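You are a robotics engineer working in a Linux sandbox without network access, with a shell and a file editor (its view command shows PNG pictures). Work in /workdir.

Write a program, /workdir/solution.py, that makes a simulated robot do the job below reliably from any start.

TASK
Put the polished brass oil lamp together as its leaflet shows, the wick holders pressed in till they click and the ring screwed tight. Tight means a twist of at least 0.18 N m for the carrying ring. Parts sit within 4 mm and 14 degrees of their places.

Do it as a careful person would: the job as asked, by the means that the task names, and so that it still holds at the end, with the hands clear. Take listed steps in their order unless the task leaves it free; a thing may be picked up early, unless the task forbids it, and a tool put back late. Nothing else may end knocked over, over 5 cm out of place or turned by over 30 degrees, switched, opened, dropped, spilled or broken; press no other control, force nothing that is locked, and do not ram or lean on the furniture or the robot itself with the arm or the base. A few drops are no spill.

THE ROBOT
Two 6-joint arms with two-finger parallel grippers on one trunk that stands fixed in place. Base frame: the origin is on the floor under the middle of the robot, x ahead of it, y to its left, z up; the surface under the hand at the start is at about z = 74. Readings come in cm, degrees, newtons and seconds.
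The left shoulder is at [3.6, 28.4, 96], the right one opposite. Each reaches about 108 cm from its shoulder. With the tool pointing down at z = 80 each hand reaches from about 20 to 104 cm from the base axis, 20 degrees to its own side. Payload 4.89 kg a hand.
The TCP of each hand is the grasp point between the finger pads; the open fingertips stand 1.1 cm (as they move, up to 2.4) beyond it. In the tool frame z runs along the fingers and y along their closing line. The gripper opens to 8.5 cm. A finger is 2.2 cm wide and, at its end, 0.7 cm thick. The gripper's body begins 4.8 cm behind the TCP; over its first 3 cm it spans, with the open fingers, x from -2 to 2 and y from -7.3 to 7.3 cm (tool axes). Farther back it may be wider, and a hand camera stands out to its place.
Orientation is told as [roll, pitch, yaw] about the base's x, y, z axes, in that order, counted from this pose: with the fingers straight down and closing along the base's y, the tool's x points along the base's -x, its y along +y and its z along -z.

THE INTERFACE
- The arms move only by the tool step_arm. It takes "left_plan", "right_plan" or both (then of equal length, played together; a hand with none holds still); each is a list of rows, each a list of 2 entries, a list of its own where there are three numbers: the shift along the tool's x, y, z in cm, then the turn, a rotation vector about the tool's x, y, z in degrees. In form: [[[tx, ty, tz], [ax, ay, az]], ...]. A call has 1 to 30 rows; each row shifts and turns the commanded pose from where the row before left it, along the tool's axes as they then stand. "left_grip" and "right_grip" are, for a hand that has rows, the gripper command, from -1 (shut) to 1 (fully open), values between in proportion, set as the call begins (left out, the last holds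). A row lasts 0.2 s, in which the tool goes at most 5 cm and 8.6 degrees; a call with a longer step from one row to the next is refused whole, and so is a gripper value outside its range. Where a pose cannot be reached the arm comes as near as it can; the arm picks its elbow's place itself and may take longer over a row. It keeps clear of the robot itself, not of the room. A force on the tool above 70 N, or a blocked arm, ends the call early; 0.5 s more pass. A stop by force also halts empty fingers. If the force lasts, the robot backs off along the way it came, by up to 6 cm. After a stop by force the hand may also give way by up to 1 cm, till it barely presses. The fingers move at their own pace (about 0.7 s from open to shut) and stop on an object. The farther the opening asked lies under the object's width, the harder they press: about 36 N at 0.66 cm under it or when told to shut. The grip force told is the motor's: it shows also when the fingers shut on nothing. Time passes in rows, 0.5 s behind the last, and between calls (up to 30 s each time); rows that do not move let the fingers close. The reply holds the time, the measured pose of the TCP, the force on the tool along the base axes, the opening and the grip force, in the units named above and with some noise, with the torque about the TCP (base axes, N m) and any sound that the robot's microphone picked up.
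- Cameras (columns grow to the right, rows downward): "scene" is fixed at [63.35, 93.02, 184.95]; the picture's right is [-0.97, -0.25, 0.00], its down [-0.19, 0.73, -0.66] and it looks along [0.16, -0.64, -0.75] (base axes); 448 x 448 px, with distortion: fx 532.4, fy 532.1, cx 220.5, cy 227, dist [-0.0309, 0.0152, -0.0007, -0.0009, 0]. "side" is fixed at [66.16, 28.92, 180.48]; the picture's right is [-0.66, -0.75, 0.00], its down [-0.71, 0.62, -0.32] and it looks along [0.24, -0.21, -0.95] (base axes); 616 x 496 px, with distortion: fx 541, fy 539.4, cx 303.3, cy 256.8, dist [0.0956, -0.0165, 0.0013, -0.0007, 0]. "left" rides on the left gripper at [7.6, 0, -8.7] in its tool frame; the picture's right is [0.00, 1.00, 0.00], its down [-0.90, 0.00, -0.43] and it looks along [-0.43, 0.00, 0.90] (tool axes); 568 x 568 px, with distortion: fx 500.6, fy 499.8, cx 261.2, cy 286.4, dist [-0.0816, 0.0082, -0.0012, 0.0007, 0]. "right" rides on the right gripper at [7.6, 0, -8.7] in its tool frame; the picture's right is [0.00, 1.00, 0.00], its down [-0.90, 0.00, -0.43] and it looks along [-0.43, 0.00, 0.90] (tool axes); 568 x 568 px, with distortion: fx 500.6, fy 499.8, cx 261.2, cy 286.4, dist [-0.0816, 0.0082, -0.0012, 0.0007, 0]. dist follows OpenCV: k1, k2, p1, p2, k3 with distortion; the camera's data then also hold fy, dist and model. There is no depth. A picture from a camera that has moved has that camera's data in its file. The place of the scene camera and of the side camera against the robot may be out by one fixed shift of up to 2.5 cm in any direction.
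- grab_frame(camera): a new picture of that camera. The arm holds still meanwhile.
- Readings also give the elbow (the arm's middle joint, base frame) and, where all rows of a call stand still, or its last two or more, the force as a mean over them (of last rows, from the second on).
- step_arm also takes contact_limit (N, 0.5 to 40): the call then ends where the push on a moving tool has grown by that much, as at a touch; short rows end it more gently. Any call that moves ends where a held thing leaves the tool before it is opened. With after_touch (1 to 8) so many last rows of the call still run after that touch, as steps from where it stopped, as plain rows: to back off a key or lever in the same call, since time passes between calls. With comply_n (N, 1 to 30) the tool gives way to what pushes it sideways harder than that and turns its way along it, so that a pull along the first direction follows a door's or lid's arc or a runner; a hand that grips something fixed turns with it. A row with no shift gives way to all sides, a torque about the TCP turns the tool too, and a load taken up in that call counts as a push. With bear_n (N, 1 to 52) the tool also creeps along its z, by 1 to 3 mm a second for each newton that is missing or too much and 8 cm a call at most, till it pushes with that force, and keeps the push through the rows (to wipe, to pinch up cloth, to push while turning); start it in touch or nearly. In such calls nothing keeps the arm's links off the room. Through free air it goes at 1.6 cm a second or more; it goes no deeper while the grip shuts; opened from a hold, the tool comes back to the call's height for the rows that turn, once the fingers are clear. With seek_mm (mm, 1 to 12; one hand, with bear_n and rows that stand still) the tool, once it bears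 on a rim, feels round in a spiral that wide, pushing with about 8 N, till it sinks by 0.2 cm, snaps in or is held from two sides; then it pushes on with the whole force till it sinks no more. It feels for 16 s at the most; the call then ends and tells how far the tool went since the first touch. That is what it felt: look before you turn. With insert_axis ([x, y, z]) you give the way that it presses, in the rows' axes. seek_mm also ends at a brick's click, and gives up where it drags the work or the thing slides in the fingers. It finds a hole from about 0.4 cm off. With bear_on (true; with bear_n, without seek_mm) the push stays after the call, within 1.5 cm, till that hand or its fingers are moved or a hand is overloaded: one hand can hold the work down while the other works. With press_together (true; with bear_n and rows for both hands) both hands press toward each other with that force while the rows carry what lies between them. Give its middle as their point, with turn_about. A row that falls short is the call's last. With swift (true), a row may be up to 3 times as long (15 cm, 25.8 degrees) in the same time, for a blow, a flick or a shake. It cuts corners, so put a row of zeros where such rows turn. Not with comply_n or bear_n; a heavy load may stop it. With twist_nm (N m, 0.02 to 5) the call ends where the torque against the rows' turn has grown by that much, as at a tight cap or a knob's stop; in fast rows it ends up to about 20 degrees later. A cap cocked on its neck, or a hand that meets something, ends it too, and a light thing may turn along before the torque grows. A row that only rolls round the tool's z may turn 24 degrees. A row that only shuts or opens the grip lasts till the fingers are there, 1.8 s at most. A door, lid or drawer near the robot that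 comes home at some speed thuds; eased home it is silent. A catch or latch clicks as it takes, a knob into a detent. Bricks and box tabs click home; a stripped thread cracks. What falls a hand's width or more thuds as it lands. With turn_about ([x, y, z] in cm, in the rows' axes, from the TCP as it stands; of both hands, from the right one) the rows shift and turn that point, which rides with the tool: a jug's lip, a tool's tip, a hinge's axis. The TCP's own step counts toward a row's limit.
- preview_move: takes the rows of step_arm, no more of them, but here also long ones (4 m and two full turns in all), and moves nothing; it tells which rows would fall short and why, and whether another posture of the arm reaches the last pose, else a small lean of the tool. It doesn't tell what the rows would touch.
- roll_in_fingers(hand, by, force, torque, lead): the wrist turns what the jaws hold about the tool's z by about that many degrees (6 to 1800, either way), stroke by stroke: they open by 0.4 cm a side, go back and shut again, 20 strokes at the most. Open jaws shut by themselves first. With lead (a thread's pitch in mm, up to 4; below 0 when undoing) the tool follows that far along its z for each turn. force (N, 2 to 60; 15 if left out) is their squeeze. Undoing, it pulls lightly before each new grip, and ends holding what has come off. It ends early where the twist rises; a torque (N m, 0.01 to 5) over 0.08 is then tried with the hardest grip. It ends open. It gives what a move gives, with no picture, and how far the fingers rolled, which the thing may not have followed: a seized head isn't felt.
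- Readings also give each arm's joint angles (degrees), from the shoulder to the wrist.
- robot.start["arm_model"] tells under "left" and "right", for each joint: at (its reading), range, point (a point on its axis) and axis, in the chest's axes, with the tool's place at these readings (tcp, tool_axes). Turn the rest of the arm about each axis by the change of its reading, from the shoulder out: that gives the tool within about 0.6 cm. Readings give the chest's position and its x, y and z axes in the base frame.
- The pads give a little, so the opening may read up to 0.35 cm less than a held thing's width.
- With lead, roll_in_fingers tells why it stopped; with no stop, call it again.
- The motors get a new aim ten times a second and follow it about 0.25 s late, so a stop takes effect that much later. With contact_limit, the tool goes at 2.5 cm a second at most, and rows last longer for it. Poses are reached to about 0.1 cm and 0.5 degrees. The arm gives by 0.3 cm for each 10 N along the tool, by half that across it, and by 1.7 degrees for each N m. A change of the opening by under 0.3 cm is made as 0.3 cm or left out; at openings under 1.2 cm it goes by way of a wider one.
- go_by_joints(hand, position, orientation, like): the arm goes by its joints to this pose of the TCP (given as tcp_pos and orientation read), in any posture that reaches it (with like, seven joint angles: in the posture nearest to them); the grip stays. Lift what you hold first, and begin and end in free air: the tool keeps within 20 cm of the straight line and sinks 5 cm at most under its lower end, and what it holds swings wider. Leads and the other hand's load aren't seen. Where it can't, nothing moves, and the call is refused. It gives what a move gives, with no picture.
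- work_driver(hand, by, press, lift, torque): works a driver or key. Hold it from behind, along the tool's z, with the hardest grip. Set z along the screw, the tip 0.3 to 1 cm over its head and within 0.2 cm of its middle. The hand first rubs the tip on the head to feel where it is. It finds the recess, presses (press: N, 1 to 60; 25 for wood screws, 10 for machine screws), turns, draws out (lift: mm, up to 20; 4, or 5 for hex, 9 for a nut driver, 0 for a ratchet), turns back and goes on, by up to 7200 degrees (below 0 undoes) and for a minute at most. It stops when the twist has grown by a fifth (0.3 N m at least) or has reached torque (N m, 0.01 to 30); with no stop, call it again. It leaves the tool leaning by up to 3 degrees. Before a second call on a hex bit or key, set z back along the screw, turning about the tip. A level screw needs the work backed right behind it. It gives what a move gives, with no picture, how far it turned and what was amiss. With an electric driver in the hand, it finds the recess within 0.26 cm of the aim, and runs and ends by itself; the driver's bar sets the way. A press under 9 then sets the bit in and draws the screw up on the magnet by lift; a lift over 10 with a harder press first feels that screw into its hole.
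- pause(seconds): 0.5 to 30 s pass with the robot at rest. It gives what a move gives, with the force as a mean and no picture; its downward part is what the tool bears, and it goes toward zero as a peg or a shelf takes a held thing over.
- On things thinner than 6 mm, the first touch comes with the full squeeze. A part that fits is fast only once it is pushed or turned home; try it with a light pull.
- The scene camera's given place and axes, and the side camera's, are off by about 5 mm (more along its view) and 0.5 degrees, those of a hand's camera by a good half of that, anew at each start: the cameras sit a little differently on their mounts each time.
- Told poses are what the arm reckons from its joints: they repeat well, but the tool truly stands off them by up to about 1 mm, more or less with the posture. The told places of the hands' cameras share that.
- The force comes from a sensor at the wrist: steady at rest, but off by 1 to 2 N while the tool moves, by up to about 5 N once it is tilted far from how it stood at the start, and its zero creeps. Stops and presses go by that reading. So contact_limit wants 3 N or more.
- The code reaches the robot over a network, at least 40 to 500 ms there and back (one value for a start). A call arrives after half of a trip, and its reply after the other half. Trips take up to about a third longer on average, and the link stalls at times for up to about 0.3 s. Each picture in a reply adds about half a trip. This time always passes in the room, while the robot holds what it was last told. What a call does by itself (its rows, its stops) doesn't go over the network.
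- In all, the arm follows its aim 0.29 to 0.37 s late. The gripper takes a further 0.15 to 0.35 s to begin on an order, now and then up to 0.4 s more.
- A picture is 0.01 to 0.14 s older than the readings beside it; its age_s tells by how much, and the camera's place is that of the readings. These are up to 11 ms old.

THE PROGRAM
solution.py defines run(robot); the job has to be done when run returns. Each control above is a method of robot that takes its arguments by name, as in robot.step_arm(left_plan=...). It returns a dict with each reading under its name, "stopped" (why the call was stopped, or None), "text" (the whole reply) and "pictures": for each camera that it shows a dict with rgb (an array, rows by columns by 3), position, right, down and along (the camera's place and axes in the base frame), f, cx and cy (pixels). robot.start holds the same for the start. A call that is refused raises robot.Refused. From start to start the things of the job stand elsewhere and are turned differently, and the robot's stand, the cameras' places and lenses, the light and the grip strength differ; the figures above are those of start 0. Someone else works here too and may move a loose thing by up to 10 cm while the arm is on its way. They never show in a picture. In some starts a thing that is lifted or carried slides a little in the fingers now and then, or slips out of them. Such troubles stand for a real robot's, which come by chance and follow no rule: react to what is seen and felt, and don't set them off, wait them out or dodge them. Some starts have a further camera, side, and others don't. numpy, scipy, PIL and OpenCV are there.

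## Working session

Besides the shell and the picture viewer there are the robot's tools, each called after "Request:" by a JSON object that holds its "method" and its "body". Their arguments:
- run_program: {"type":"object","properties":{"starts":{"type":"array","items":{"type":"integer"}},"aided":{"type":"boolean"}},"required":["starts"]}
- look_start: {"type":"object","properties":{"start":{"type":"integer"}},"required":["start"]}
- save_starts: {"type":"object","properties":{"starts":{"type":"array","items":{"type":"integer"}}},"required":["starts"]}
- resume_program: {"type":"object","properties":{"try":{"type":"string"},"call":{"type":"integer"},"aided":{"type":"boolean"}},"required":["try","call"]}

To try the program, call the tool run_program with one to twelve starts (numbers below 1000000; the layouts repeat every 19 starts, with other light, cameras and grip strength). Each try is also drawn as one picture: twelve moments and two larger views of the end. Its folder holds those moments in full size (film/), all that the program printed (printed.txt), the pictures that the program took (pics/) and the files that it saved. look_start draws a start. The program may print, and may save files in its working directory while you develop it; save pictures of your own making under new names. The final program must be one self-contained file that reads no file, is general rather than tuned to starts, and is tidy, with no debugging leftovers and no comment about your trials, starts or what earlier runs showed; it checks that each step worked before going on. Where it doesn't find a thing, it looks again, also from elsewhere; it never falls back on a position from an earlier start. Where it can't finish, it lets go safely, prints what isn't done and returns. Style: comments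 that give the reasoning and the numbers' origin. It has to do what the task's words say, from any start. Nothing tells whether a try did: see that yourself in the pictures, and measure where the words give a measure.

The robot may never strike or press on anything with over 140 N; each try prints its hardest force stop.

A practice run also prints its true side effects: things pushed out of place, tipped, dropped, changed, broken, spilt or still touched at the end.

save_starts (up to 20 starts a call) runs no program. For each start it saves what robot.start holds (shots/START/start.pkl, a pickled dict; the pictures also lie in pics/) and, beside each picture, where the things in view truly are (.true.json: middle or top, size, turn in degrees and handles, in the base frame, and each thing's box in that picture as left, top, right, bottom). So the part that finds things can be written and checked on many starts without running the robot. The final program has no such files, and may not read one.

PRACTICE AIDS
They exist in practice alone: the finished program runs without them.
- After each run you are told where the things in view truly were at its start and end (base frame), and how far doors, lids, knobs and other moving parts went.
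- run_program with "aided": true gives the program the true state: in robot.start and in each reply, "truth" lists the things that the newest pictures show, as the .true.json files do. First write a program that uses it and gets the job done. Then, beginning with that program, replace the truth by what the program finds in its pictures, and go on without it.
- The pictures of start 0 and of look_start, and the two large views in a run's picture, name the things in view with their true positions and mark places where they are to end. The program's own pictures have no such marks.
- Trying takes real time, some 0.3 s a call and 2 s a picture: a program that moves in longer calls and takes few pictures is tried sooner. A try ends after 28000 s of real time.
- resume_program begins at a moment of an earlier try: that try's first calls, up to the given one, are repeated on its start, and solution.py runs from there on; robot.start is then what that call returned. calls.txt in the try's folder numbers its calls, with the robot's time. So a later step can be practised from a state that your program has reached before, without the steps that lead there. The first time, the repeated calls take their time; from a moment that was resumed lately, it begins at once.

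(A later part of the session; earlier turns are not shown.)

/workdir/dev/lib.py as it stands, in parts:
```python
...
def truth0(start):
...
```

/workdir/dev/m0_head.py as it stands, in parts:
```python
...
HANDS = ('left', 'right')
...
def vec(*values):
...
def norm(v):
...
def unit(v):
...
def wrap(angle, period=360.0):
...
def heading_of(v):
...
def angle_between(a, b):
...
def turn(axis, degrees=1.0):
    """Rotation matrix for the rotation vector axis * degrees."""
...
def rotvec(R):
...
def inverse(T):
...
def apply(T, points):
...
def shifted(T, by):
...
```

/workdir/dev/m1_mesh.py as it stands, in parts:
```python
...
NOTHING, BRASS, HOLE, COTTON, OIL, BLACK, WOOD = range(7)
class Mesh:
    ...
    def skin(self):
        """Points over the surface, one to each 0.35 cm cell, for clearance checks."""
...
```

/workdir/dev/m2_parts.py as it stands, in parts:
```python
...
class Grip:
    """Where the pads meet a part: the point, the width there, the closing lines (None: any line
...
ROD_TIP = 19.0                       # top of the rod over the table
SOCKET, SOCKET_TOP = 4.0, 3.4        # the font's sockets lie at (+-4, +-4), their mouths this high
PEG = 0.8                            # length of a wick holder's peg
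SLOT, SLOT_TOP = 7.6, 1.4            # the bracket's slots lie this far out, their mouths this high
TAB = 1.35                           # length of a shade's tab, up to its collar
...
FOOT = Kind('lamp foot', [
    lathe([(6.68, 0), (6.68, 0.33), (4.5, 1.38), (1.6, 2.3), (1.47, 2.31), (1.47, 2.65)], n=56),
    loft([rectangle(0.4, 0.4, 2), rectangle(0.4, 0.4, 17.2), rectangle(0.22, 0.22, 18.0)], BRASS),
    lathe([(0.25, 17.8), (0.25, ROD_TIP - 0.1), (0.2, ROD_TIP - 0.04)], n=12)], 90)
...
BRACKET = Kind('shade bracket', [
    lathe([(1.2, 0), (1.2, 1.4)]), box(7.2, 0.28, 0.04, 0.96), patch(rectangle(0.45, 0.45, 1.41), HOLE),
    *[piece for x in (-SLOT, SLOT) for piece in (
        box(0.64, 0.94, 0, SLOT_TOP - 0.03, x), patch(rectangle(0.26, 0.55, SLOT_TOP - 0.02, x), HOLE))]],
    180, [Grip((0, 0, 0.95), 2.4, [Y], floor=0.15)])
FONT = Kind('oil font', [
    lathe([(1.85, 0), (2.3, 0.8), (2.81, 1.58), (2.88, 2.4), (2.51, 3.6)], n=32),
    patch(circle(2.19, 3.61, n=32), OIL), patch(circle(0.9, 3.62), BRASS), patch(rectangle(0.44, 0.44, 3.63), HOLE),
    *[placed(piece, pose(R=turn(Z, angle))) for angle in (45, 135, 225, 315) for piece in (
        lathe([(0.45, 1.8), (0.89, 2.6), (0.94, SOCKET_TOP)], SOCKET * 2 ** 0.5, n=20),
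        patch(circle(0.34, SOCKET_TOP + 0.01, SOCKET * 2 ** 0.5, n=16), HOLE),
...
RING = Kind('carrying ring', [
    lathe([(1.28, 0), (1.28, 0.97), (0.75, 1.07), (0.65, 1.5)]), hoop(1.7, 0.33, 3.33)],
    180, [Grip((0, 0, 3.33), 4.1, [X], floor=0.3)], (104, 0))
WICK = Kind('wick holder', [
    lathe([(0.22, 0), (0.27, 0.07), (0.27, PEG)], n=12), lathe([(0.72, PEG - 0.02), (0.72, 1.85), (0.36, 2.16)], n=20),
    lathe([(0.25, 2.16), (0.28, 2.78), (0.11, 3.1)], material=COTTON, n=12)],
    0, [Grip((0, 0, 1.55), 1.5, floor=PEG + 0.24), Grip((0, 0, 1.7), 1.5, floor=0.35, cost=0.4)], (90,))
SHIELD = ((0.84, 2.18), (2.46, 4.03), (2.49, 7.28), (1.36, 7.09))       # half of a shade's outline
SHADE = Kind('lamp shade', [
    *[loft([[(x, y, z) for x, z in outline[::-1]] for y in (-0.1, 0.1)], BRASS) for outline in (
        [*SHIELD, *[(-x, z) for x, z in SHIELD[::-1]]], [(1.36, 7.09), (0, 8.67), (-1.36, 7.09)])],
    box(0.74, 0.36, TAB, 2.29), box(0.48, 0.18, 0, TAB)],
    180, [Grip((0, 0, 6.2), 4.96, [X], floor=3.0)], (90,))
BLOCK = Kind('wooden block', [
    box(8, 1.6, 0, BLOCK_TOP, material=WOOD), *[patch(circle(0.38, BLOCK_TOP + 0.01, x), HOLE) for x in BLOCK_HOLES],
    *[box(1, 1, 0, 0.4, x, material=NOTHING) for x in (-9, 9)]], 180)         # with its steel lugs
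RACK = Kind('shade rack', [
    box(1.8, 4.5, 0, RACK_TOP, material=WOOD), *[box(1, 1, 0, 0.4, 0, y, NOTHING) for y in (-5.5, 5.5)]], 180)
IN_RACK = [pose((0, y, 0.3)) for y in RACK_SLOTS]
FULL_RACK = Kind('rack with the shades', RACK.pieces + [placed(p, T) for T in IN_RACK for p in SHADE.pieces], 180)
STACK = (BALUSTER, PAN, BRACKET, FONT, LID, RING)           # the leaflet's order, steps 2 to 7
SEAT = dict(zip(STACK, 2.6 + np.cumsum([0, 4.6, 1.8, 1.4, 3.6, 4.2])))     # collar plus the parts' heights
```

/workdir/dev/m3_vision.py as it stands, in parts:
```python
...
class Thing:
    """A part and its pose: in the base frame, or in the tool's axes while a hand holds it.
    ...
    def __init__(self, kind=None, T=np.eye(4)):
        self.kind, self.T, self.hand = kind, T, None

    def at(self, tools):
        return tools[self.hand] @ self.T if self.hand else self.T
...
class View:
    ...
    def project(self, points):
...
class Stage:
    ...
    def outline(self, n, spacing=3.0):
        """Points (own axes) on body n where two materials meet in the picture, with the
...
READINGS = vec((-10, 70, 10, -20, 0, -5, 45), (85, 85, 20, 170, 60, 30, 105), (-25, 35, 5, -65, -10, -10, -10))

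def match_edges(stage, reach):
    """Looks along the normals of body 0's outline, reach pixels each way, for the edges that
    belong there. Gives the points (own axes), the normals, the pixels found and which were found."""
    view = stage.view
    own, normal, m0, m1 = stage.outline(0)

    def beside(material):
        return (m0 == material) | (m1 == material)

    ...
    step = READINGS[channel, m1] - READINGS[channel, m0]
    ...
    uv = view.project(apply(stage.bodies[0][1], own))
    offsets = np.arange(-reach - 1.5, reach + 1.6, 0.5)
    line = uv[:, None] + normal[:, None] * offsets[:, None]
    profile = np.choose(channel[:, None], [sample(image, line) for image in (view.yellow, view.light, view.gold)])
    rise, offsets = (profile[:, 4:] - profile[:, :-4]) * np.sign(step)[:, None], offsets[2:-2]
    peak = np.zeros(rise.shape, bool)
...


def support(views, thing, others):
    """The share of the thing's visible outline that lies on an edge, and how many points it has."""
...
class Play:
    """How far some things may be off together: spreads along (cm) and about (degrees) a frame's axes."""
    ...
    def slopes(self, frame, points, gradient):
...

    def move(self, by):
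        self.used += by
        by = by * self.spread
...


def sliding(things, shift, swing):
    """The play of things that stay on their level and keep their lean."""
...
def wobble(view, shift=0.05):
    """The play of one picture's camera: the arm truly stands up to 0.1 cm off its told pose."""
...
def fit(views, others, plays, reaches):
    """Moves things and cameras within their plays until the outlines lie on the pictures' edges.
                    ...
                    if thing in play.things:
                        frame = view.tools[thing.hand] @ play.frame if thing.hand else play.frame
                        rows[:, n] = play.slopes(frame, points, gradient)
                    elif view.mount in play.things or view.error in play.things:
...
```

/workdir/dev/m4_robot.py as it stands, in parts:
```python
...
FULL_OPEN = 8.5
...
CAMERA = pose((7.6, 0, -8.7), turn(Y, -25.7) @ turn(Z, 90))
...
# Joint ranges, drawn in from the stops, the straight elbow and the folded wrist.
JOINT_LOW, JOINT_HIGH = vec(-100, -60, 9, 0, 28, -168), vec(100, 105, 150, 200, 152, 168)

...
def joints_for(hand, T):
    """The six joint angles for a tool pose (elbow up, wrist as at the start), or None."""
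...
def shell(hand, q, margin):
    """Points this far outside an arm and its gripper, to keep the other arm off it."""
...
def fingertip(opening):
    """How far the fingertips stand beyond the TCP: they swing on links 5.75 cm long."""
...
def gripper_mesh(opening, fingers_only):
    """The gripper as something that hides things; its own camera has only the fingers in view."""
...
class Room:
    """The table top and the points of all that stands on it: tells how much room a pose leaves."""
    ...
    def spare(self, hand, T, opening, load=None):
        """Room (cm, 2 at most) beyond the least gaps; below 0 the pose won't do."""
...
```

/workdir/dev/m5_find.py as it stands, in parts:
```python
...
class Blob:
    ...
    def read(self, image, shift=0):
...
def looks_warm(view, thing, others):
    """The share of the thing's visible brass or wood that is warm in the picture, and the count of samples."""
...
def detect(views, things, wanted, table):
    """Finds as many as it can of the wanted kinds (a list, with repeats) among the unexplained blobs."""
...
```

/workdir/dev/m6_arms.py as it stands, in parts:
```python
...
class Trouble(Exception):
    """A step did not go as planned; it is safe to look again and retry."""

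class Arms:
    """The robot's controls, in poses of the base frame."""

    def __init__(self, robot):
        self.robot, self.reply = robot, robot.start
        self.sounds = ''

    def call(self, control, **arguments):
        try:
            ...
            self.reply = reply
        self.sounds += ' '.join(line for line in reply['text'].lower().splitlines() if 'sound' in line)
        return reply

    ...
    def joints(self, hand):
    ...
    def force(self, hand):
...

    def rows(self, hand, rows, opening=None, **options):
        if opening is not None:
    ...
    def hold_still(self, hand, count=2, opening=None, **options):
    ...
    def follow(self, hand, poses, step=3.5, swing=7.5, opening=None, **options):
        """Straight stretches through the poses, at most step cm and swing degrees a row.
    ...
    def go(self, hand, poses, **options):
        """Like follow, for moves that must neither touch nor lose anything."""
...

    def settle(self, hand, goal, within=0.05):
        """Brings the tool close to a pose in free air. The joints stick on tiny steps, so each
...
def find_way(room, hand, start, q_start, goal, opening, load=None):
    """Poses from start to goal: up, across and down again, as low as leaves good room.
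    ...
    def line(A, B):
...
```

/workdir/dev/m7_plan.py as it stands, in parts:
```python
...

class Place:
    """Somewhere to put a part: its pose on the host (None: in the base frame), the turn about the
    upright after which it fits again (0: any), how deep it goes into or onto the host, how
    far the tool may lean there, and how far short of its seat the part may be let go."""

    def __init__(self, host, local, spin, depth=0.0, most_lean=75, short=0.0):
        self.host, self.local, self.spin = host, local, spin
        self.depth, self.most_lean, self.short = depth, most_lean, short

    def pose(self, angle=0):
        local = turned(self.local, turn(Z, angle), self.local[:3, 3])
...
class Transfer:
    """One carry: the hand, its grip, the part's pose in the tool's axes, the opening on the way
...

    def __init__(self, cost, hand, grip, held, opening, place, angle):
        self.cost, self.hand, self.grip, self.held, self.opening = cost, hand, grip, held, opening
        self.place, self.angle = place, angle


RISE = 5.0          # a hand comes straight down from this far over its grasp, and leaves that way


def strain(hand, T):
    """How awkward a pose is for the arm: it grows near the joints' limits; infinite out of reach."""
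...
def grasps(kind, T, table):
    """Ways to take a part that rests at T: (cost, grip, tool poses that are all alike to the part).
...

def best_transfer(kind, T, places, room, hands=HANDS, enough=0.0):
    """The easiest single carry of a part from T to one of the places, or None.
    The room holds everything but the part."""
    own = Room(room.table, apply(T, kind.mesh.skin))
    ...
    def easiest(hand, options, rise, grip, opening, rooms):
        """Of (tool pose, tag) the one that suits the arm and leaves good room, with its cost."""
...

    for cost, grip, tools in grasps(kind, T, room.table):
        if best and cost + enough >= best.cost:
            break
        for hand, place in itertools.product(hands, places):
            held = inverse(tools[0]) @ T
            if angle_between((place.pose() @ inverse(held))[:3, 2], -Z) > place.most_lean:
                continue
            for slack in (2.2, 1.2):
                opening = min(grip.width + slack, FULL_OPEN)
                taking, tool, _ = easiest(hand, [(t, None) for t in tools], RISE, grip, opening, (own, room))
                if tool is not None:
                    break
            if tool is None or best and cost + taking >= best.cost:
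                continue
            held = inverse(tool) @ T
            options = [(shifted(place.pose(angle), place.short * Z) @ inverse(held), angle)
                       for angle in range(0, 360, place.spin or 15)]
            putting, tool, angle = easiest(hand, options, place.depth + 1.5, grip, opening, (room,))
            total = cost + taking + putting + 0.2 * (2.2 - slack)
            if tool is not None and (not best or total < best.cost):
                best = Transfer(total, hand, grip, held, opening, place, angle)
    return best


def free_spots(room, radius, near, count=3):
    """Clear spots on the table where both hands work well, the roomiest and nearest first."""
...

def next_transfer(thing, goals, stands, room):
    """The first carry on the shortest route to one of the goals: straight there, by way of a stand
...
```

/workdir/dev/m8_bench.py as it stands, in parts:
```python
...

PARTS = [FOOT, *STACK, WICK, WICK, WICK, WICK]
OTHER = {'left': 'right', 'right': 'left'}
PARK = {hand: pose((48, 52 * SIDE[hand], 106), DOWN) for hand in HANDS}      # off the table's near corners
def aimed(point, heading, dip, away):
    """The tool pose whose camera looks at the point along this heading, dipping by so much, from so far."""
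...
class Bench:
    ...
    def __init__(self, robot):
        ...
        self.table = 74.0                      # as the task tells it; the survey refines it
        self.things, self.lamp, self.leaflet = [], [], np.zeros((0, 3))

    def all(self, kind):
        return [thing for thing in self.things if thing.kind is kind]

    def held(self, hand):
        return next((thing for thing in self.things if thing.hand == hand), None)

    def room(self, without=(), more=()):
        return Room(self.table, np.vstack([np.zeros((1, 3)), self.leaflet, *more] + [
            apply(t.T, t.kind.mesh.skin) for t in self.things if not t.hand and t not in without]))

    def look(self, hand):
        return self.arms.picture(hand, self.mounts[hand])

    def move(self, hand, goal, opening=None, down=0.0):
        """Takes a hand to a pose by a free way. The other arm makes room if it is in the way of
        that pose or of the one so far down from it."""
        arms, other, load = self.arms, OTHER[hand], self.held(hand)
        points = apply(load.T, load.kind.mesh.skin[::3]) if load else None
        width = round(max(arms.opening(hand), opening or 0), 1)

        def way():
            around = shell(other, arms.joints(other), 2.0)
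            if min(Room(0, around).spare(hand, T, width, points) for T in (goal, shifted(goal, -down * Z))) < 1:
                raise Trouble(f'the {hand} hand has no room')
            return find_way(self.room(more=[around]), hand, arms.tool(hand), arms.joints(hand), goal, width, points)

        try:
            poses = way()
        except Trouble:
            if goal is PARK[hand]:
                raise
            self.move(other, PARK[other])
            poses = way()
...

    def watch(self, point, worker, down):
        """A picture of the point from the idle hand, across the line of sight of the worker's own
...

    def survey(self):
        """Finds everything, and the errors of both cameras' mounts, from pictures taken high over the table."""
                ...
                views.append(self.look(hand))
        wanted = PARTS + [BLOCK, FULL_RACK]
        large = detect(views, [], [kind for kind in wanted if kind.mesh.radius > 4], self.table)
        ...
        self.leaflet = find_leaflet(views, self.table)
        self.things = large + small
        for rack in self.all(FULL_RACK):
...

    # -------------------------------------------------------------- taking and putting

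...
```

```bash
cd /workdir/dev; python3 - <<'E'
s=open('m4_robot.py').read()
s=s.replace("vec(-100, -60, 9, 0, 28, -168), vec(100, 105, 150, 200, 152, 168)","vec(-100, -60, 9, -30, 26, -170), vec(100, 105, 150, 255, 154, 170)")
open('m4_robot.py','w').write(s)
s=open('m2_parts.py').read()
s=s.replace("180, [Grip((0, 0, 6.2), 4.96, [X], floor=3.0)], (90,))","180, [Grip((0, 0, 7.2), 0.2, [Y], floor=5.0), Grip((0, 0, 6.2), 4.96, [X], floor=3.0, cost=1.0)], (90,))")
open('m2_parts.py','w').write(s)
E
(python3 t_plan.py 0 1 2 3 8 9 10 11 12 > /tmp/p1.txt &  python3 t_plan.py 4 5 6 7 13 14 15 16 17 18 > /tmp/p2.txt; wait); cat /tmp/p1.txt /tmp/p2.txt | tr -d "'"
```

```text
start 0 [86.  5.]
   [ 4. -4.] [None, R h119 l-12>h45 l78 c2.3, R h-101 l-12>h45 l78 c2.3, None]
   [4. 4.] [L h57 l-8>h-45 l82 c1.7, L h-101 l-8>h-45 l82 c1.9, None]
   [-4. -4.] [L h-101 l-8>h15 l82 c1.9, None]
   [-4.  4.] [None]
   shade R h0 l28>h0 l28 c0.7
   shade R h0 l28>h0 l28 c0.7
   3s
start 1 [81.  5.]
   [ 4. -4.] [None, R h87 l-12>h45 l78 c2.1, R h-65 l-12>h45 l78 c2.2, R h153 l-12>h45 l78 c2.3]
   [4. 4.] [None, L h-65 l-8>h-45 l82 c1.6, None]
   [-4. -4.] [None, R h153 l-8>h-15 l82 c2.1]
   [-4.  4.] [None]
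   shade R h0 l28>h0 l28 c0.7
   shade R h0 l28>h0 l28 c0.7
   4s
start 2 [81. 15.]
   [ 4. -4.] [None, None, None, R h90 l-12>h45 l78 c2.1]
   [4. 4.] [None, None, L h-174 l8>h135 l-82 c5.7]
   [-4. -4.] [None, None]
   [-4.  4.] [L h-110 l-4>h75 l-94 c3.1]
   shade R h0 l28>h0 l28 c0.7
   shade L h0 l36>h0 l36 c0.8
   3s
start 3 [81. 10.]
   [ 4. -4.] [R h-15 l-12>h45 l78 c1.9, R h98 l-12>h45 l78 c2.4, R h88 l-12>h45 l78 c2.6, R h91 l-12>h45 l78 c2.5]
   [4. 4.] [L h98 l-8>h-45 l82 c2.2, L h88 l-8>h-45 l82 c2.5, L h91 l-8>h-45 l82 c2.4]
   [-4. -4.] [R h88 l-8>h60 l82 c2.3, R h91 l-8>h60 l82 c2.2]
   [-4.  4.] [R h88 l-8>h0 l82 c2.3]
   shade R h0 l28>h0 l28 c0.7
   shade R h0 l28>h0 l28 c0.7
   8s
start 8 [81. 10.]
   [ 4. -4.] [None, R h151 l-12>h45 l78 c2.6, None, R h158 l-12>h45 l78 c2.3]
   [4. 4.] [None, None, None]
   [-4. -4.] [R h151 l-8>h60 l82 c2.3, None]
   [-4.  4.] [None]
   shade R h0 l28>h0 l28 c0.7
   shade R h0 l28>h0 l28 c0.7
   4s
start 9 [81.  5.]
   [ 4. -4.] [None, R h-109 l-12>h45 l78 c2.3, None, R h-128 l-12>h45 l78 c2.3]
   [4. 4.] [L h-12 l-8>h-45 l82 c1.8, L h-109 l-8>h-45 l82 c1.7, None]
   [-4. -4.] [L h-12 l-8>h15 l82 c1.9, None]
   [-4.  4.] [None]
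   shade R h0 l28>h0 l28 c0.7
   shade R h0 l28>h0 l28 c0.7
   4s
start 10 [86. 15.]
   [ 4. -4.] [R h-156 l-12>h45 l78 c2.4, None, R h-77 l-12>h45 l78 c2.2, R h35 l-12>h45 l78 c1.9]
   [4. 4.] [None, None, L h-77 l-8>h-45 l82 c2.0]
   [-4. -4.] [R h-156 l-8>h60 l82 c2.1, None]
   [-4.  4.] [None]
   shade R h0 l28>h0 l28 c0.7
   shade R h0 l52>h0 l52 c1.3
   4s
start 11 [86.  5.]
   [ 4. -4.] [None, None, R h-105 l-12>h45 l78 c2.2, R h68 l-12>h45 l78 c2.1]
   [4. 4.] [None, None, None]
   [-4. -4.] [None, R h-105 l-8>h-15 l82 c1.9]
   [-4.  4.] [None]
   shade R h0 l28>h0 l28 c0.7
   shade R h0 l28>h0 l28 c0.7
   3s
start 12 [81.  5.]
   [ 4. -4.] [R h50 l-12>h45 l78 c2.1, R h-43 l-12>h45 l78 c2.1, R h109 l-12>h45 l78 c2.4, None]
   [4. 4.] [None, None, None]
   [-4. -4.] [R h109 l-12>h15 l78 c2.2, None]
   [-4.  4.] [None]
   shade R h0 l28>h0 l28 c0.7
   shade R h0 l28>h0 l28 c0.7
   4s
start 4 [81. 15.]
   [ 4. -4.] [R h-120 l-12>h45 l78 c2.5, R h-14 l-12>h45 l78 c2.0, R h119 l12>h-120 l-78 c3.9, R h22 l12>h-120 l-78 c3.6]
   [4. 4.] [None, None, L h-158 l-8>h-45 l82 c2.2]
   [-4. -4.] [R h-120 l-12>h30 l78 c2.4, R h-61 l-8>h0 l82 c1.8]
   [-4.  4.] [R h-120 l-12>h30 l78 c2.4]
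   shade R h0 l28>h0 l28 c0.7
   shade L h0 l36>h0 l36 c0.8
   4s
start 5 [81. 10.]
   [ 4. -4.] [R h-156 l-12>h45 l78 c2.7, R h136 l-12>h45 l78 c2.2, R h128 l-12>h45 l78 c2.2, None]
   [4. 4.] [None, None, None]
   [-4. -4.] [R h128 l-8>h60 l82 c1.9, R h-13 l-8>h60 l82 c2.0]
   [-4.  4.] [R h-13 l-8>h0 l82 c2.0]
   shade R h0 l28>h0 l28 c0.7
   shade R h0 l28>h0 l28 c0.7
   4s
start 6 [81.  5.]
   [ 4. -4.] [R h-52 l-12>h45 l78 c2.1, R h31 l-12>h45 l78 c1.9, R h-91 l-12>h45 l78 c2.2, None]
   [4. 4.] [L h-52 l-8>h-45 l82 c1.6, None, L h-17 l-8>h-45 l82 c1.5]
   [-4. -4.] [L h-52 l-8>h15 l82 c1.6, R h-91 l-8>h-15 l82 c1.9]
   [-4.  4.] [R h-91 l-12>h30 l78 c2.0]
   shade R h0 l28>h0 l28 c0.7
   shade R h0 l28>h0 l28 c0.7
   5s
start 7 [81. 10.]
   [ 4. -4.] [None, R h127 l-12>h45 l78 c2.2, R h135 l-12>h45 l78 c2.3, None]
   [4. 4.] [None, L h-45 l12>h135 l-78 c3.6, None]
   [-4. -4.] [None, None]
   [-4.  4.] [None]
   shade R h0 l28>h0 l28 c0.7
   shade R h0 l28>h0 l28 c0.7
   4sTraceback (most recent call last):
  File "/workdir/dev/t_plan.py", line 22, in <module>
    things,L=world(s); of=lambda k:[t for t in things if t.kind is k]
             ~~~~~^^^
  File "/workdir/dev/t_plan.py", line 11, in world
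    foot=[t for t in things if t.kind is FOOT][0]; p=foot.T[:3,3]
         ~~~~~~~~~~~~~~~~~~~~~~~~~~~~~~~~~~~~~^^^
IndexError: list index out of range
```

```bash
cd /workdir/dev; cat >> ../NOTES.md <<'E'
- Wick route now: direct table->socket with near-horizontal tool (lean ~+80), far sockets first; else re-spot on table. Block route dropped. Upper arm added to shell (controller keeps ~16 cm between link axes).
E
python3 - <<'E'
s=open('m2_parts.py').read()
s=s.replace("0, [Grip((0, 0, 1.55), 1.5, floor=PEG + 0.24), Grip((0, 0, 1.7), 1.5, floor=0.35, cost=0.4)], (90,))","0, [Grip((0, 0, 1.55), 1.5, floor=PEG + 0.24), Grip((0, 0, 1.3), 1.5, floor=-1, cost=0.3)], (90,))")
open('m2_parts.py','w').write(s)

s=open('m3_vision.py').read()
s=s.replace('''        self.kind, self.T, self.hand = kind, T, None
''','''        self.kind, self.T, self.hand = kind, T, None
        self.place = None                      # the hole or slot that it stands in, if any
''')
old=s[s.index("def match_edges"):s.index("    offsets = np.arange(-reach - 1.5")]
new='''def expected_edges(stage):
    """The points (own axes) of body 0's outline that should show well, with their normals in the
    picture, the channel that shows them best and the sign of its step along the normal."""
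    own, normal, m0, m1 = stage.outline(0)

    def beside(material):
        return (m0 == material) | (m1 == material)

    channel = np.select([beside(HOLE), beside(BRASS) & beside(WOOD), beside(BRASS) | beside(WOOD)], [1, 2, 0], 1)
    step = READINGS[channel, m1] - READINGS[channel, m0]
    return [a[np.abs(step) >= 40] for a in (own, normal, channel, np.sign(step))]


def match_edges(stage, reach):
    """Looks along the normals of body 0's outline, reach pixels each way, for the edges that
    belong there. Gives the points (own axes), the normals, the pixels found and which were found."""
    view = stage.view
    own, normal, channel, sign = expected_edges(stage)
    uv = view.project(apply(stage.bodies[0][1], own))
'''
s=s.replace(old,new).replace("* np.sign(step)[:, None], offsets[2:-2]","* sign[:, None], offsets[2:-2]")
s=s.replace('''    def move(self, by):
        self.used += by''','''    def frame_in(self, view):
        hand = self.things[0].hand
        return view.tools[hand] @ self.frame if hand else self.frame

    def move(self, by):
        self.used += by''')
s=s.replace('''                        frame = view.tools[thing.hand] @ play.frame if thing.hand else play.frame
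                        rows[:, n] = play.slopes(frame, points, gradient)''','''                        rows[:, n] = play.slopes(play.frame_in(view), points, gradient)''')
s=s.rstrip('\n')+'''


def sweep(views, others, play, count=21):
    """Moves the things to where, on a grid over their whole play, their outline meets the most
    edges. It finds what lies too far off for a fit. Tells by how much that place is better."""
    axes = [np.linspace(-1, 1, count) if spread else [0] for spread in play.spread]
    grid = np.stack(np.meshgrid(*axes), -1).reshape(-1, 6)
    moves = grid * play.spread
    turns = Rotation.from_rotvec(moves[:, 3:]).as_matrix().transpose(0, 2, 1).astype(np.float32)
    score, total = np.zeros(len(grid)), 1
    for view in views:
        images, frame = np.array([view.yellow, view.light, view.gold]), play.frame_in(view)
        for stage in filter(None, (view.stage(thing, others) for thing in play.things)):
            edges = expected_edges(stage)
            own, normal, channel, sign = (a[::1 + len(a) * len(play.things) // 150] for a in edges)
            uv = view.project(apply(frame, apply(inverse(frame) @ stage.bodies[0][1], own) @ turns + moves[:, None, :3]))
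            ends = [np.clip(uv + side * normal, 0, view.size - 1).round().astype(int) for side in (-2.5, 2.5)]
            behind, ahead = (images[channel, end[..., 1], end[..., 0]] for end in ends)
            score += np.clip((ahead - behind) * sign / 30, -0.3, 1).sum(1)
            total += len(own)
    score = score / total - 0.02 * norm(grid)
    play.move(grid[score.argmax()])
    return score.max() - score[len(grid) // 2]


'''
open('m3_vision.py','w').write(s)

s=open('m6_arms.py').read()
s=s.replace("""        self.sounds += ' '.join(line for line in reply['text'].lower().splitlines() if 'sound' in line)""","""        self.heard += ' '.join(line for line in reply['text'].splitlines() if line.startswith('heard'))""")
s=s.replace("self.sounds = ''","self.heard = ''")
s=s.replace('''    def rows(self, hand''','''    def twist(self, hand):
        """The torque on the tool about the upright (N m), as a mean: one reading scatters by 0.03."""
        readings = []
        for _ in range(3):
            self.hold_still(hand, 1)
            readings.append(self.reply[hand + '_moment'][2])
        return np.mean(readings)

    def rows(self, hand''')
s=s.replace('''    def settle(self''','''    def rise(self, hand, by, step=1.5):
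        self.go(hand, [shifted(self.tool(hand), by * Z)], step=step)

    def relieve(self, hand, force):
        """Shifts the aim of a tool that is in touch so that the force on it falls by about so much.
        Arm and pads were measured to give 0.055 cm a newton along the tool and 0.025 across it."""
        give = vec(0.025, 0.025, 0.055) * (force @ self.tool(hand)[:3, :3])
        self.rows(hand, [[give.tolist(), [0, 0, 0]]] + [[[0, 0, 0], [0, 0, 0]]] * 2)

    def settle(self''')
open('m6_arms.py','w').write(s)

s=open('m7_plan.py').read()
old=s[s.index("class Place"):s.index("    def pose(self, angle")]
new='''class Place:
    """Somewhere to put a part: its pose on the host (None: in the base frame), the turn about the
    upright after which it fits again (0: any), how deep it goes into or onto the host, how
    far the tool may lean there, and the cost of the carries that are left from there on."""

    def __init__(self, host, local, spin, depth=0.0, most_lean=100, cost=0.0):
        self.host, self.local, self.spin = host, local, spin
        self.depth, self.most_lean, self.cost = depth, most_lean, cost

'''
s=s.replace(old,new)
s=s.replace('''    def __init__(self, cost, hand, grip, held, opening, place, angle):
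        self.cost, self.hand, self.grip, self.held, self.opening = cost, hand, grip, held, opening
        self.place, self.angle = place, angle
''','''    def __init__(self, cost, hand, grip, held, opening, place, angle):
        self.cost, self.hand, self.grip, self.held, self.opening = cost, hand, grip, held, opening
        self.place, self.angle = place, angle

    def is_like(self, hand, held):
        return hand == self.hand and abs(angle_between(held[:3, 2], Z) - angle_between(self.held[:3, 2], Z)) < 6
''')
s=s.replace('''def best_transfer(kind, T, places, room, hands=HANDS, enough=0.0):
    """The easiest single carry of a part from T to one of the places, or None.
    The room holds everything but the part."""''','''def best_transfer(kind, T, places, room, failed=(), enough=0.3):
    """An easy single carry of a part from T to one of the places, or None. The room holds
    everything but the part. Grasps like those of failed carries count as harder."""''')
old=s[s.index("    for cost, grip, tools in grasps(kind, T, room.table):"):s.index("def free_spots")]
new='''    for cost, grip, tools in grasps(kind, T, room.table):
        if best and cost + enough + min(place.cost for place in places) >= best.cost:
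            break
        held = inverse(tools[0]) @ T
        suited = [p for p in places if angle_between((p.pose() @ inverse(held))[:3, 2], -Z) <= p.most_lean]
        for hand in HANDS if suited else ():
            for slack in (2.2, 1.2):
                opening = min(grip.width + slack, FULL_OPEN)
                taking, tool, _ = easiest(hand, [(t, None) for t in tools], RISE, grip, opening, (own, room))
                if tool is not None:
                    break
            else:
                continue
            held = inverse(tool) @ T
            taking += cost + 0.2 * (2.2 - slack) + 0.7 * sum(other.is_like(hand, held) for other in failed)
            for place in suited:
                if not best or taking + place.cost < best.cost:
                    options = [(place.pose(angle) @ inverse(held), angle) for angle in range(0, 360, place.spin or 15)]
                    putting, tool, angle = easiest(hand, options, place.depth + 1.5, grip, opening, (room,))
                    if taking + putting + place.cost < (best.cost if best else np.inf):
                        best = Transfer(taking + putting + place.cost, hand, grip, held, opening, place, angle)
    return best


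'''
s=s.replace(old,new)
s=s[:s.index("def next_transfer")]+'''def stands_at(spot, kind):
    """The places in which a part can be left on this spot of the table."""
    for rest in kind.rests:
        spin = kind.spin if abs(rest[2, 2]) > 0.999 else 360
        for heading in range(0, spin or 1, 30):
            yield Place(None, pose(spot, turn(Z, heading)) @ rest, spin)


def detour(thing, goals, room, failed, count):
    """The first carry of a route to the goals on which the part is put down and taken anew
    so many times, or None."""
    kind = thing.kind
    for spot in free_spots(room, kind.mesh.radius, thing.middle):
        targets = goals
        for _ in range(count):
            stands = list(stands_at(spot, kind))
            for stand in stands:
                onward = targets and best_transfer(kind, stand.pose(), targets, room, enough=0.8)
                stand.cost = onward.cost if onward else np.inf
            targets = sorted((stand for stand in stands if stand.cost < np.inf), key=lambda stand: stand.cost)[:8]
        transfer = targets and best_transfer(kind, thing.T, targets, room, failed)
        if transfer:
            return transfer
    return None


'''
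open('m7_plan.py','w').write(s)

s=open('m8_bench.py').read()
head=s[:s.index("    # -------------------------------------------------------------- taking and putting")]
head=head.replace("PARTS = [FOOT, *STACK, WICK, WICK, WICK, WICK]","EVERYTHING = [FOOT, *STACK, WICK, WICK, WICK, WICK, SHADE, SHADE, BLOCK, RACK]")
head=head.replace('''np.zeros((0, 3))

    def all(self, kind):
        return [thing for thing in self.things if thing.kind is kind]
''','''np.zeros((0, 3))
        self.last_seen = vec(78, 0, self.table)        # where a search begins

    def all(self, kind):
        return [thing for thing in self.things if thing.kind is kind]

    def loose(self):
        return [t for t in self.things if t.kind.grips and not t.hand and t not in self.lamp]

    def missing(self):
        """The kinds that are not accounted for. At first the shades are sought in their rack."""
        kinds = list(EVERYTHING)
        for thing in self.things:
            kinds.remove(thing.kind)
        return [FULL_RACK if kind is RACK else kind for kind in kinds if kind is not SHADE or RACK not in kinds]

    def adopt(self, things):
        for thing in things:
            self.things.append(thing)
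            if thing.kind is FOOT:
                # Of the square rod's four like turns, take the one that lets the shades go on unturned.
                thing.T = pose(thing.T[:3, 3], turn(Z, 90 + wrap(heading_of(thing.T[:3, 0]), 90)))
                self.lamp = [thing]
            elif thing.kind is FULL_RACK:
                thing.kind = RACK
                for local in IN_RACK:
                    self.things.append(Thing(SHADE, thing.T @ local))
                    self.things[-1].place = Place(thing, local, 180, TAB)

    def lose(self, thing):
        middle = apply(self.arms.tool(thing.hand), thing.middle) if thing.hand else thing.middle
        self.last_seen = vec(*middle[:2], self.table)
        self.things.remove(thing)
''')
head=head.replace("around = shell(other, arms.joints(other), 2.0)","around = shell(other, arms.joints(other), 3.0)")
old=head[head.index("    def watch"):head.index("    def survey")]
new='''    def look_from(self, hand, poses, room):
        """A picture from the first of these poses that an empty hand can get to, or None."""
        arms = self.arms
        for T in poses:
            if room.spare(hand, T, FULL_OPEN) > 1.5:
                try:
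                    if not np.array_equal(T, arms.tool(hand)):
                        way = find_way(room, hand, arms.tool(hand), arms.joints(hand), T, FULL_OPEN)
                        arms.go(hand, way, opening=FULL_OPEN)
                except Trouble:
                    continue
                return self.look(hand)
        return None

    def watch(self, point, worker, down):
        """A picture of the point from the idle hand, across the line of sight of the worker's own
        camera, which tells depth poorly. None if that hand finds no place."""
        arms, hand, tool = self.arms, OTHER[worker], self.arms.tool(worker)
        postures = [arms.joints(worker), joints_for(worker, shifted(tool, -down * Z))]
        room = self.room(more=[shell(worker, q, 4.0) for q in postures if q is not None])
        fingers = Room(0, apply(tool, gripper_mesh(round(arms.opening(worker), 1), False).skin[::3]))
        own = heading_of(point - apply(tool, CAMERA[:3, 3]))
        now = arms.tool(hand)

        def cost(T):
            camera = T @ CAMERA
            local, sight = apply(inverse(camera), point), unit(point - camera[:3, 3])
            hidden = fingers.tree.query(point - np.arange(2.5, 15, 0.8)[:, None] * sight)[0].min() < 0.6
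            return (abs(abs(wrap(heading_of(sight) - own, 180)) - 70) / 40 + norm(local) / 40 - sight[2] + 2 * hidden
                    + strain(hand, T) + max(angle_between(local, Z) - 14, 0) - 0.4 * (T is now))

        options = [now] + [aimed(point, heading, dip, away) for heading in range(-150, 151, 15)
                           for dip in (15, 25, 40) for away in (30, 38, 46)]
        ranked = sorted(((cost(T), T) for T in options), key=lambda pair: pair[0])
        return self.look_from(hand, [T for value, T in ranked[:60] if value < 6], room)

    def glance(self, point, heading, dip=62):
        """A picture of the point from about this direction, by whichever hand can take it, or None."""
        arms = self.arms
        for hand in sorted(HANDS, key=lambda h: norm(arms.tool(h)[:3, 3] - point)):
            poses = [aimed(point, heading + aside, dip - flatter, away) for flatter in (0, 12) for away in (38, 46)
                     for aside in (0, 25, -25)]
            poses = [T for T in poses if strain(hand, T) < 1]
            for _ in range(2 if poses else 0):
                view = self.look_from(hand, poses, self.room(more=[shell(OTHER[hand], arms.joints(OTHER[hand]), 4.0)]))
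                if view:
                    return view
                self.move(OTHER[hand], PARK[OTHER[hand]])
        return None

    def search(self, kinds):
        """Looks for what is missing until these kinds are found: from three sides where a part was
        last seen, then all over the table."""
        spots = [vec(x, y, self.table) for x in (70, 95) for y in range(-44, 67, 22)]
        spots.sort(key=lambda spot: norm(spot - self.last_seen))
        looks = [(self.last_seen, heading) for heading in (0, 70, -70)]
        looks += [(spot, heading) for heading in (-35, 35) for spot in spots]
        for spot, heading in looks:
            if not set(kinds) & set(self.missing()):
                break
            view = self.glance(spot, heading)
            if view:
                self.adopt(detect([view], self.things, self.missing(), self.table))

    def notice(self, view):
        """Takes note of parts that were moved into this view. Tells whether there were any."""
        found = detect([view], self.things, [t.kind for t in self.loose()] + self.missing(), self.table)
        for new in found:
            stale = [t for t in self.loose() if t.kind is new.kind and looks_warm(view, t, self.things)[0] < 0.8]
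            if stale and new.kind not in self.missing():
                self.things.remove(min(stale, key=lambda t: norm(t.middle - new.middle)))
            if new.kind in self.missing():
                self.adopt([new])
        return bool(found)

'''
head=head.replace(old,new)
head=head.replace("wanted = PARTS + [BLOCK, FULL_RACK]","wanted = self.missing()")
head=head[:head.index("        self.things = large + small")]+'''        self.adopt(large + small)
        self.search(self.missing())


'''
open('m8_bench.py','w').write(head)
E
cat > m9_job.py <<'E'
# ------------------------------------------------------------------ the job

TIGHT = 0.3         # N m: well over the 0.18 asked, for the scatter of the reading


class Job(Bench):
    """Takes the parts and fits them to the lamp."""

    def places_for(self, kind):
        """Where the next part of this kind may go."""
        if kind in STACK:
            # The ring is screwed on by the wrist's last joint, so the tool has to point straight down.
            spin, most_lean = (0, 1) if kind is RING else (kind.spin, 75)
            return [Place(self.lamp[0], pose((0, 0, SEAT[kind])), spin, ROD_TIP - SEAT[kind], most_lean)]
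        if kind is WICK:
            places = [Place(self.all(FONT)[0], pose((x, y, SOCKET_TOP - PEG)), 0, PEG)
                      for x in (-SOCKET, SOCKET) for y in (-SOCKET, SOCKET)]
        else:
            places = [Place(self.all(BRACKET)[0], pose((x, 0, SLOT_TOP - TAB), turn(Z, 90)), 180, TAB)
                      for x in (-SLOT, SLOT)]
        free = [p for p in places if all(norm(t.T[:3, 3] - p.pose()[:3, 3]) > 1.5 for t in self.lamp)]
        # The far sockets come first: a hand reaches them over the near ones.
        return [max(free, key=lambda p: p.pose()[0, 3])] if kind is WICK else free

    def choose(self, kind, goals, failed):
        """The part of this kind that has the shortest route to a goal, and its first carry."""
        self.search([kind] if not any(t.kind is kind for t in self.loose()) else [])
        rooms = {thing: self.room([thing]) for thing in self.loose() if thing.kind is kind}
        if not rooms:
            raise Lost(f'the {kind.name} is nowhere to be seen')
        plans = {thing: best_transfer(kind, thing.T, goals, room, failed) for thing, room in rooms.items()}
        if any(plans.values()):
            return min(((t, plan) for t, plan in plans.items() if plan), key=lambda pair: pair[1].cost)
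        for count in (1, 2):
            for thing, room in rooms.items():
                plan = detour(thing, goals, room, failed, count)
                if plan:
                    return thing, plan
        raise Lost(f'no hand can get the {kind.name} to its place')

    def mount(self, kind):
        """Gets one part of this kind onto the lamp, with new tries after any trouble."""
        goals, failed = self.places_for(kind), []
        for _ in range(12):
            thing, plan = self.choose(kind, goals, failed)
            origin = thing.place or Place(None, thing.T, 360)
            try:
                self.take(thing, plan)
                self.put(thing, plan)
            except Trouble as trouble:
                print(f'{kind.name}: {trouble}; trying again')
                failed.append(plan)
                self.recover(thing, plan, origin)
                if thing.place not in goals or kind in (RING, WICK):
                    continue
            if thing.place in goals:
                self.lamp.append(thing)
                return
        raise Lost(f'the {kind.name} would not go on')

    def recover(self, thing, plan, origin):
        """Ends a failed carry: a part that is still held goes back, a dropped one is sought."""
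        hand = plan.hand
        if thing.hand and self.holds(plan):
            try:
                self.put(thing, Transfer(0, hand, plan.grip, thing.T, plan.opening, origin, 0))
            except Trouble:
                if thing.hand and self.holds(plan):
                    self.set_down(thing, plan)
        if thing.hand:
            over_place = norm((self.arms.tool(hand) @ thing.T - plan.place.pose())[:2, 3]) < 1.0
            self.lose(thing)
            self.arms.grip(hand, plan.opening)
            self.arms.rise(hand, 3)
            if over_place and plan.place.host:
                # It may have slid down into its place.
                thing.T, thing.hand = plan.place.pose(plan.angle), None
                self.things.append(thing)
                if self.is_seated(thing, hand):
                    thing.place = plan.place
                else:
                    self.lose(thing)
        self.search([thing.kind])

    def set_down(self, thing, plan):
        """The last resort: lowers the part until something bears it, and lets go."""
        arms, hand = self.arms, plan.hand
        tool = arms.tool(hand)
        arms.follow(hand, [shifted(tool, (self.table - tool[2, 3]) * Z)], step=0.5, contact_limit=5)
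        self.let_go(thing, plan, RISE)
        self.lose(thing)

    # -------------------------------------------------------------- taking

    def holds(self, plan):
        # Closed on nothing, the opening reads 0; a part that slid may be held where it is slimmer.
        return self.arms.opening(plan.hand) > min(0.35 * plan.grip.width, 0.5)

    def in_hand_play(self, thing, grip, shift=0.12, swing=2.5, rest=1.0):
        """The pads fix a part along their closing line; it can slide between them and swing about that line."""
        axis = thing.T[:3, 2]
        across = unit(np.cross(Y, axis))
        frame = pose(apply(thing.T, grip.point), np.c_[across, np.cross(axis, across), axis])
        spin = 0 if not thing.kind.spin else 2.0 if thing.kind in (BRACKET, FONT) else 0.7
        return Play([thing], frame, (shift, 0.04 * rest, shift), (0.7 * rest, swing, spin * rest))

    def find_in_hand(self, thing, grip, views):
        """Allows for a slide in the fingers. Tells whether there was one."""
        before, share = thing.T, support(views, thing, self.things)[0]
        gain = sweep(views, self.things, self.in_hand_play(thing, grip, 1.2, 30, 0))
        if gain > 0.05:
            fit(views, self.things, [self.in_hand_play(thing, grip)], (5, 3, 2))
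            print('  swept', round(gain, 2), (thing.T - before)[:3, 3], rotvec(thing.T[:3, :3] @ before[:3, :3].T), share, support(views, thing, self.things))
            if support(views, thing, self.things)[0] > share + 0.1:
                return True
        thing.T = before
        return False

    def take(self, thing, plan):
        """Looks at the part from close by, grips it and lifts it."""
        arms, hand, grip = self.arms, plan.hand, plan.grip
        self.move(hand, shifted(thing.T @ inverse(plan.held), RISE * Z), plan.opening, RISE)
        view, before = self.look(hand), thing.middle
        fit([view], self.things, [sliding([thing], 0.3, 3 if thing.kind.spin or thing.T[2, 2] < 0.9 else 0)], (10, 5, 3, 2))
        share, count = support([view], thing, self.things)
        print('  seen', thing.kind.name, thing.middle - before, round(share, 2), count)
        if share < 0.65 or norm(thing.middle - before) > 0.7:
            self.lose(thing)
            raise Trouble('it is not where it was')
        if self.notice(view):
            raise Trouble('something was moved near it')
        tool = thing.T @ inverse(plan.held)
        stopped = arms.follow(hand, [shifted(tool, (RISE - 1) * Z), shifted(tool, 0.8 * Z)], step=1.5, contact_limit=6)
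        if not stopped:
            arms.settle(hand, shifted(tool, 0.8 * Z), 0.08)
            arms.follow(hand, [tool], step=0.2, contact_limit=5)
        print('  down', stopped, (arms.tool(hand) - tool)[:3, 3])
        reached = norm((arms.tool(hand) - tool)[:3, 3]) < 0.25
        if not (reached and abs(arms.grip(hand, 0) - grip.width) < min(0.4, 0.7 * grip.width)):
            arms.grip(hand, plan.opening)
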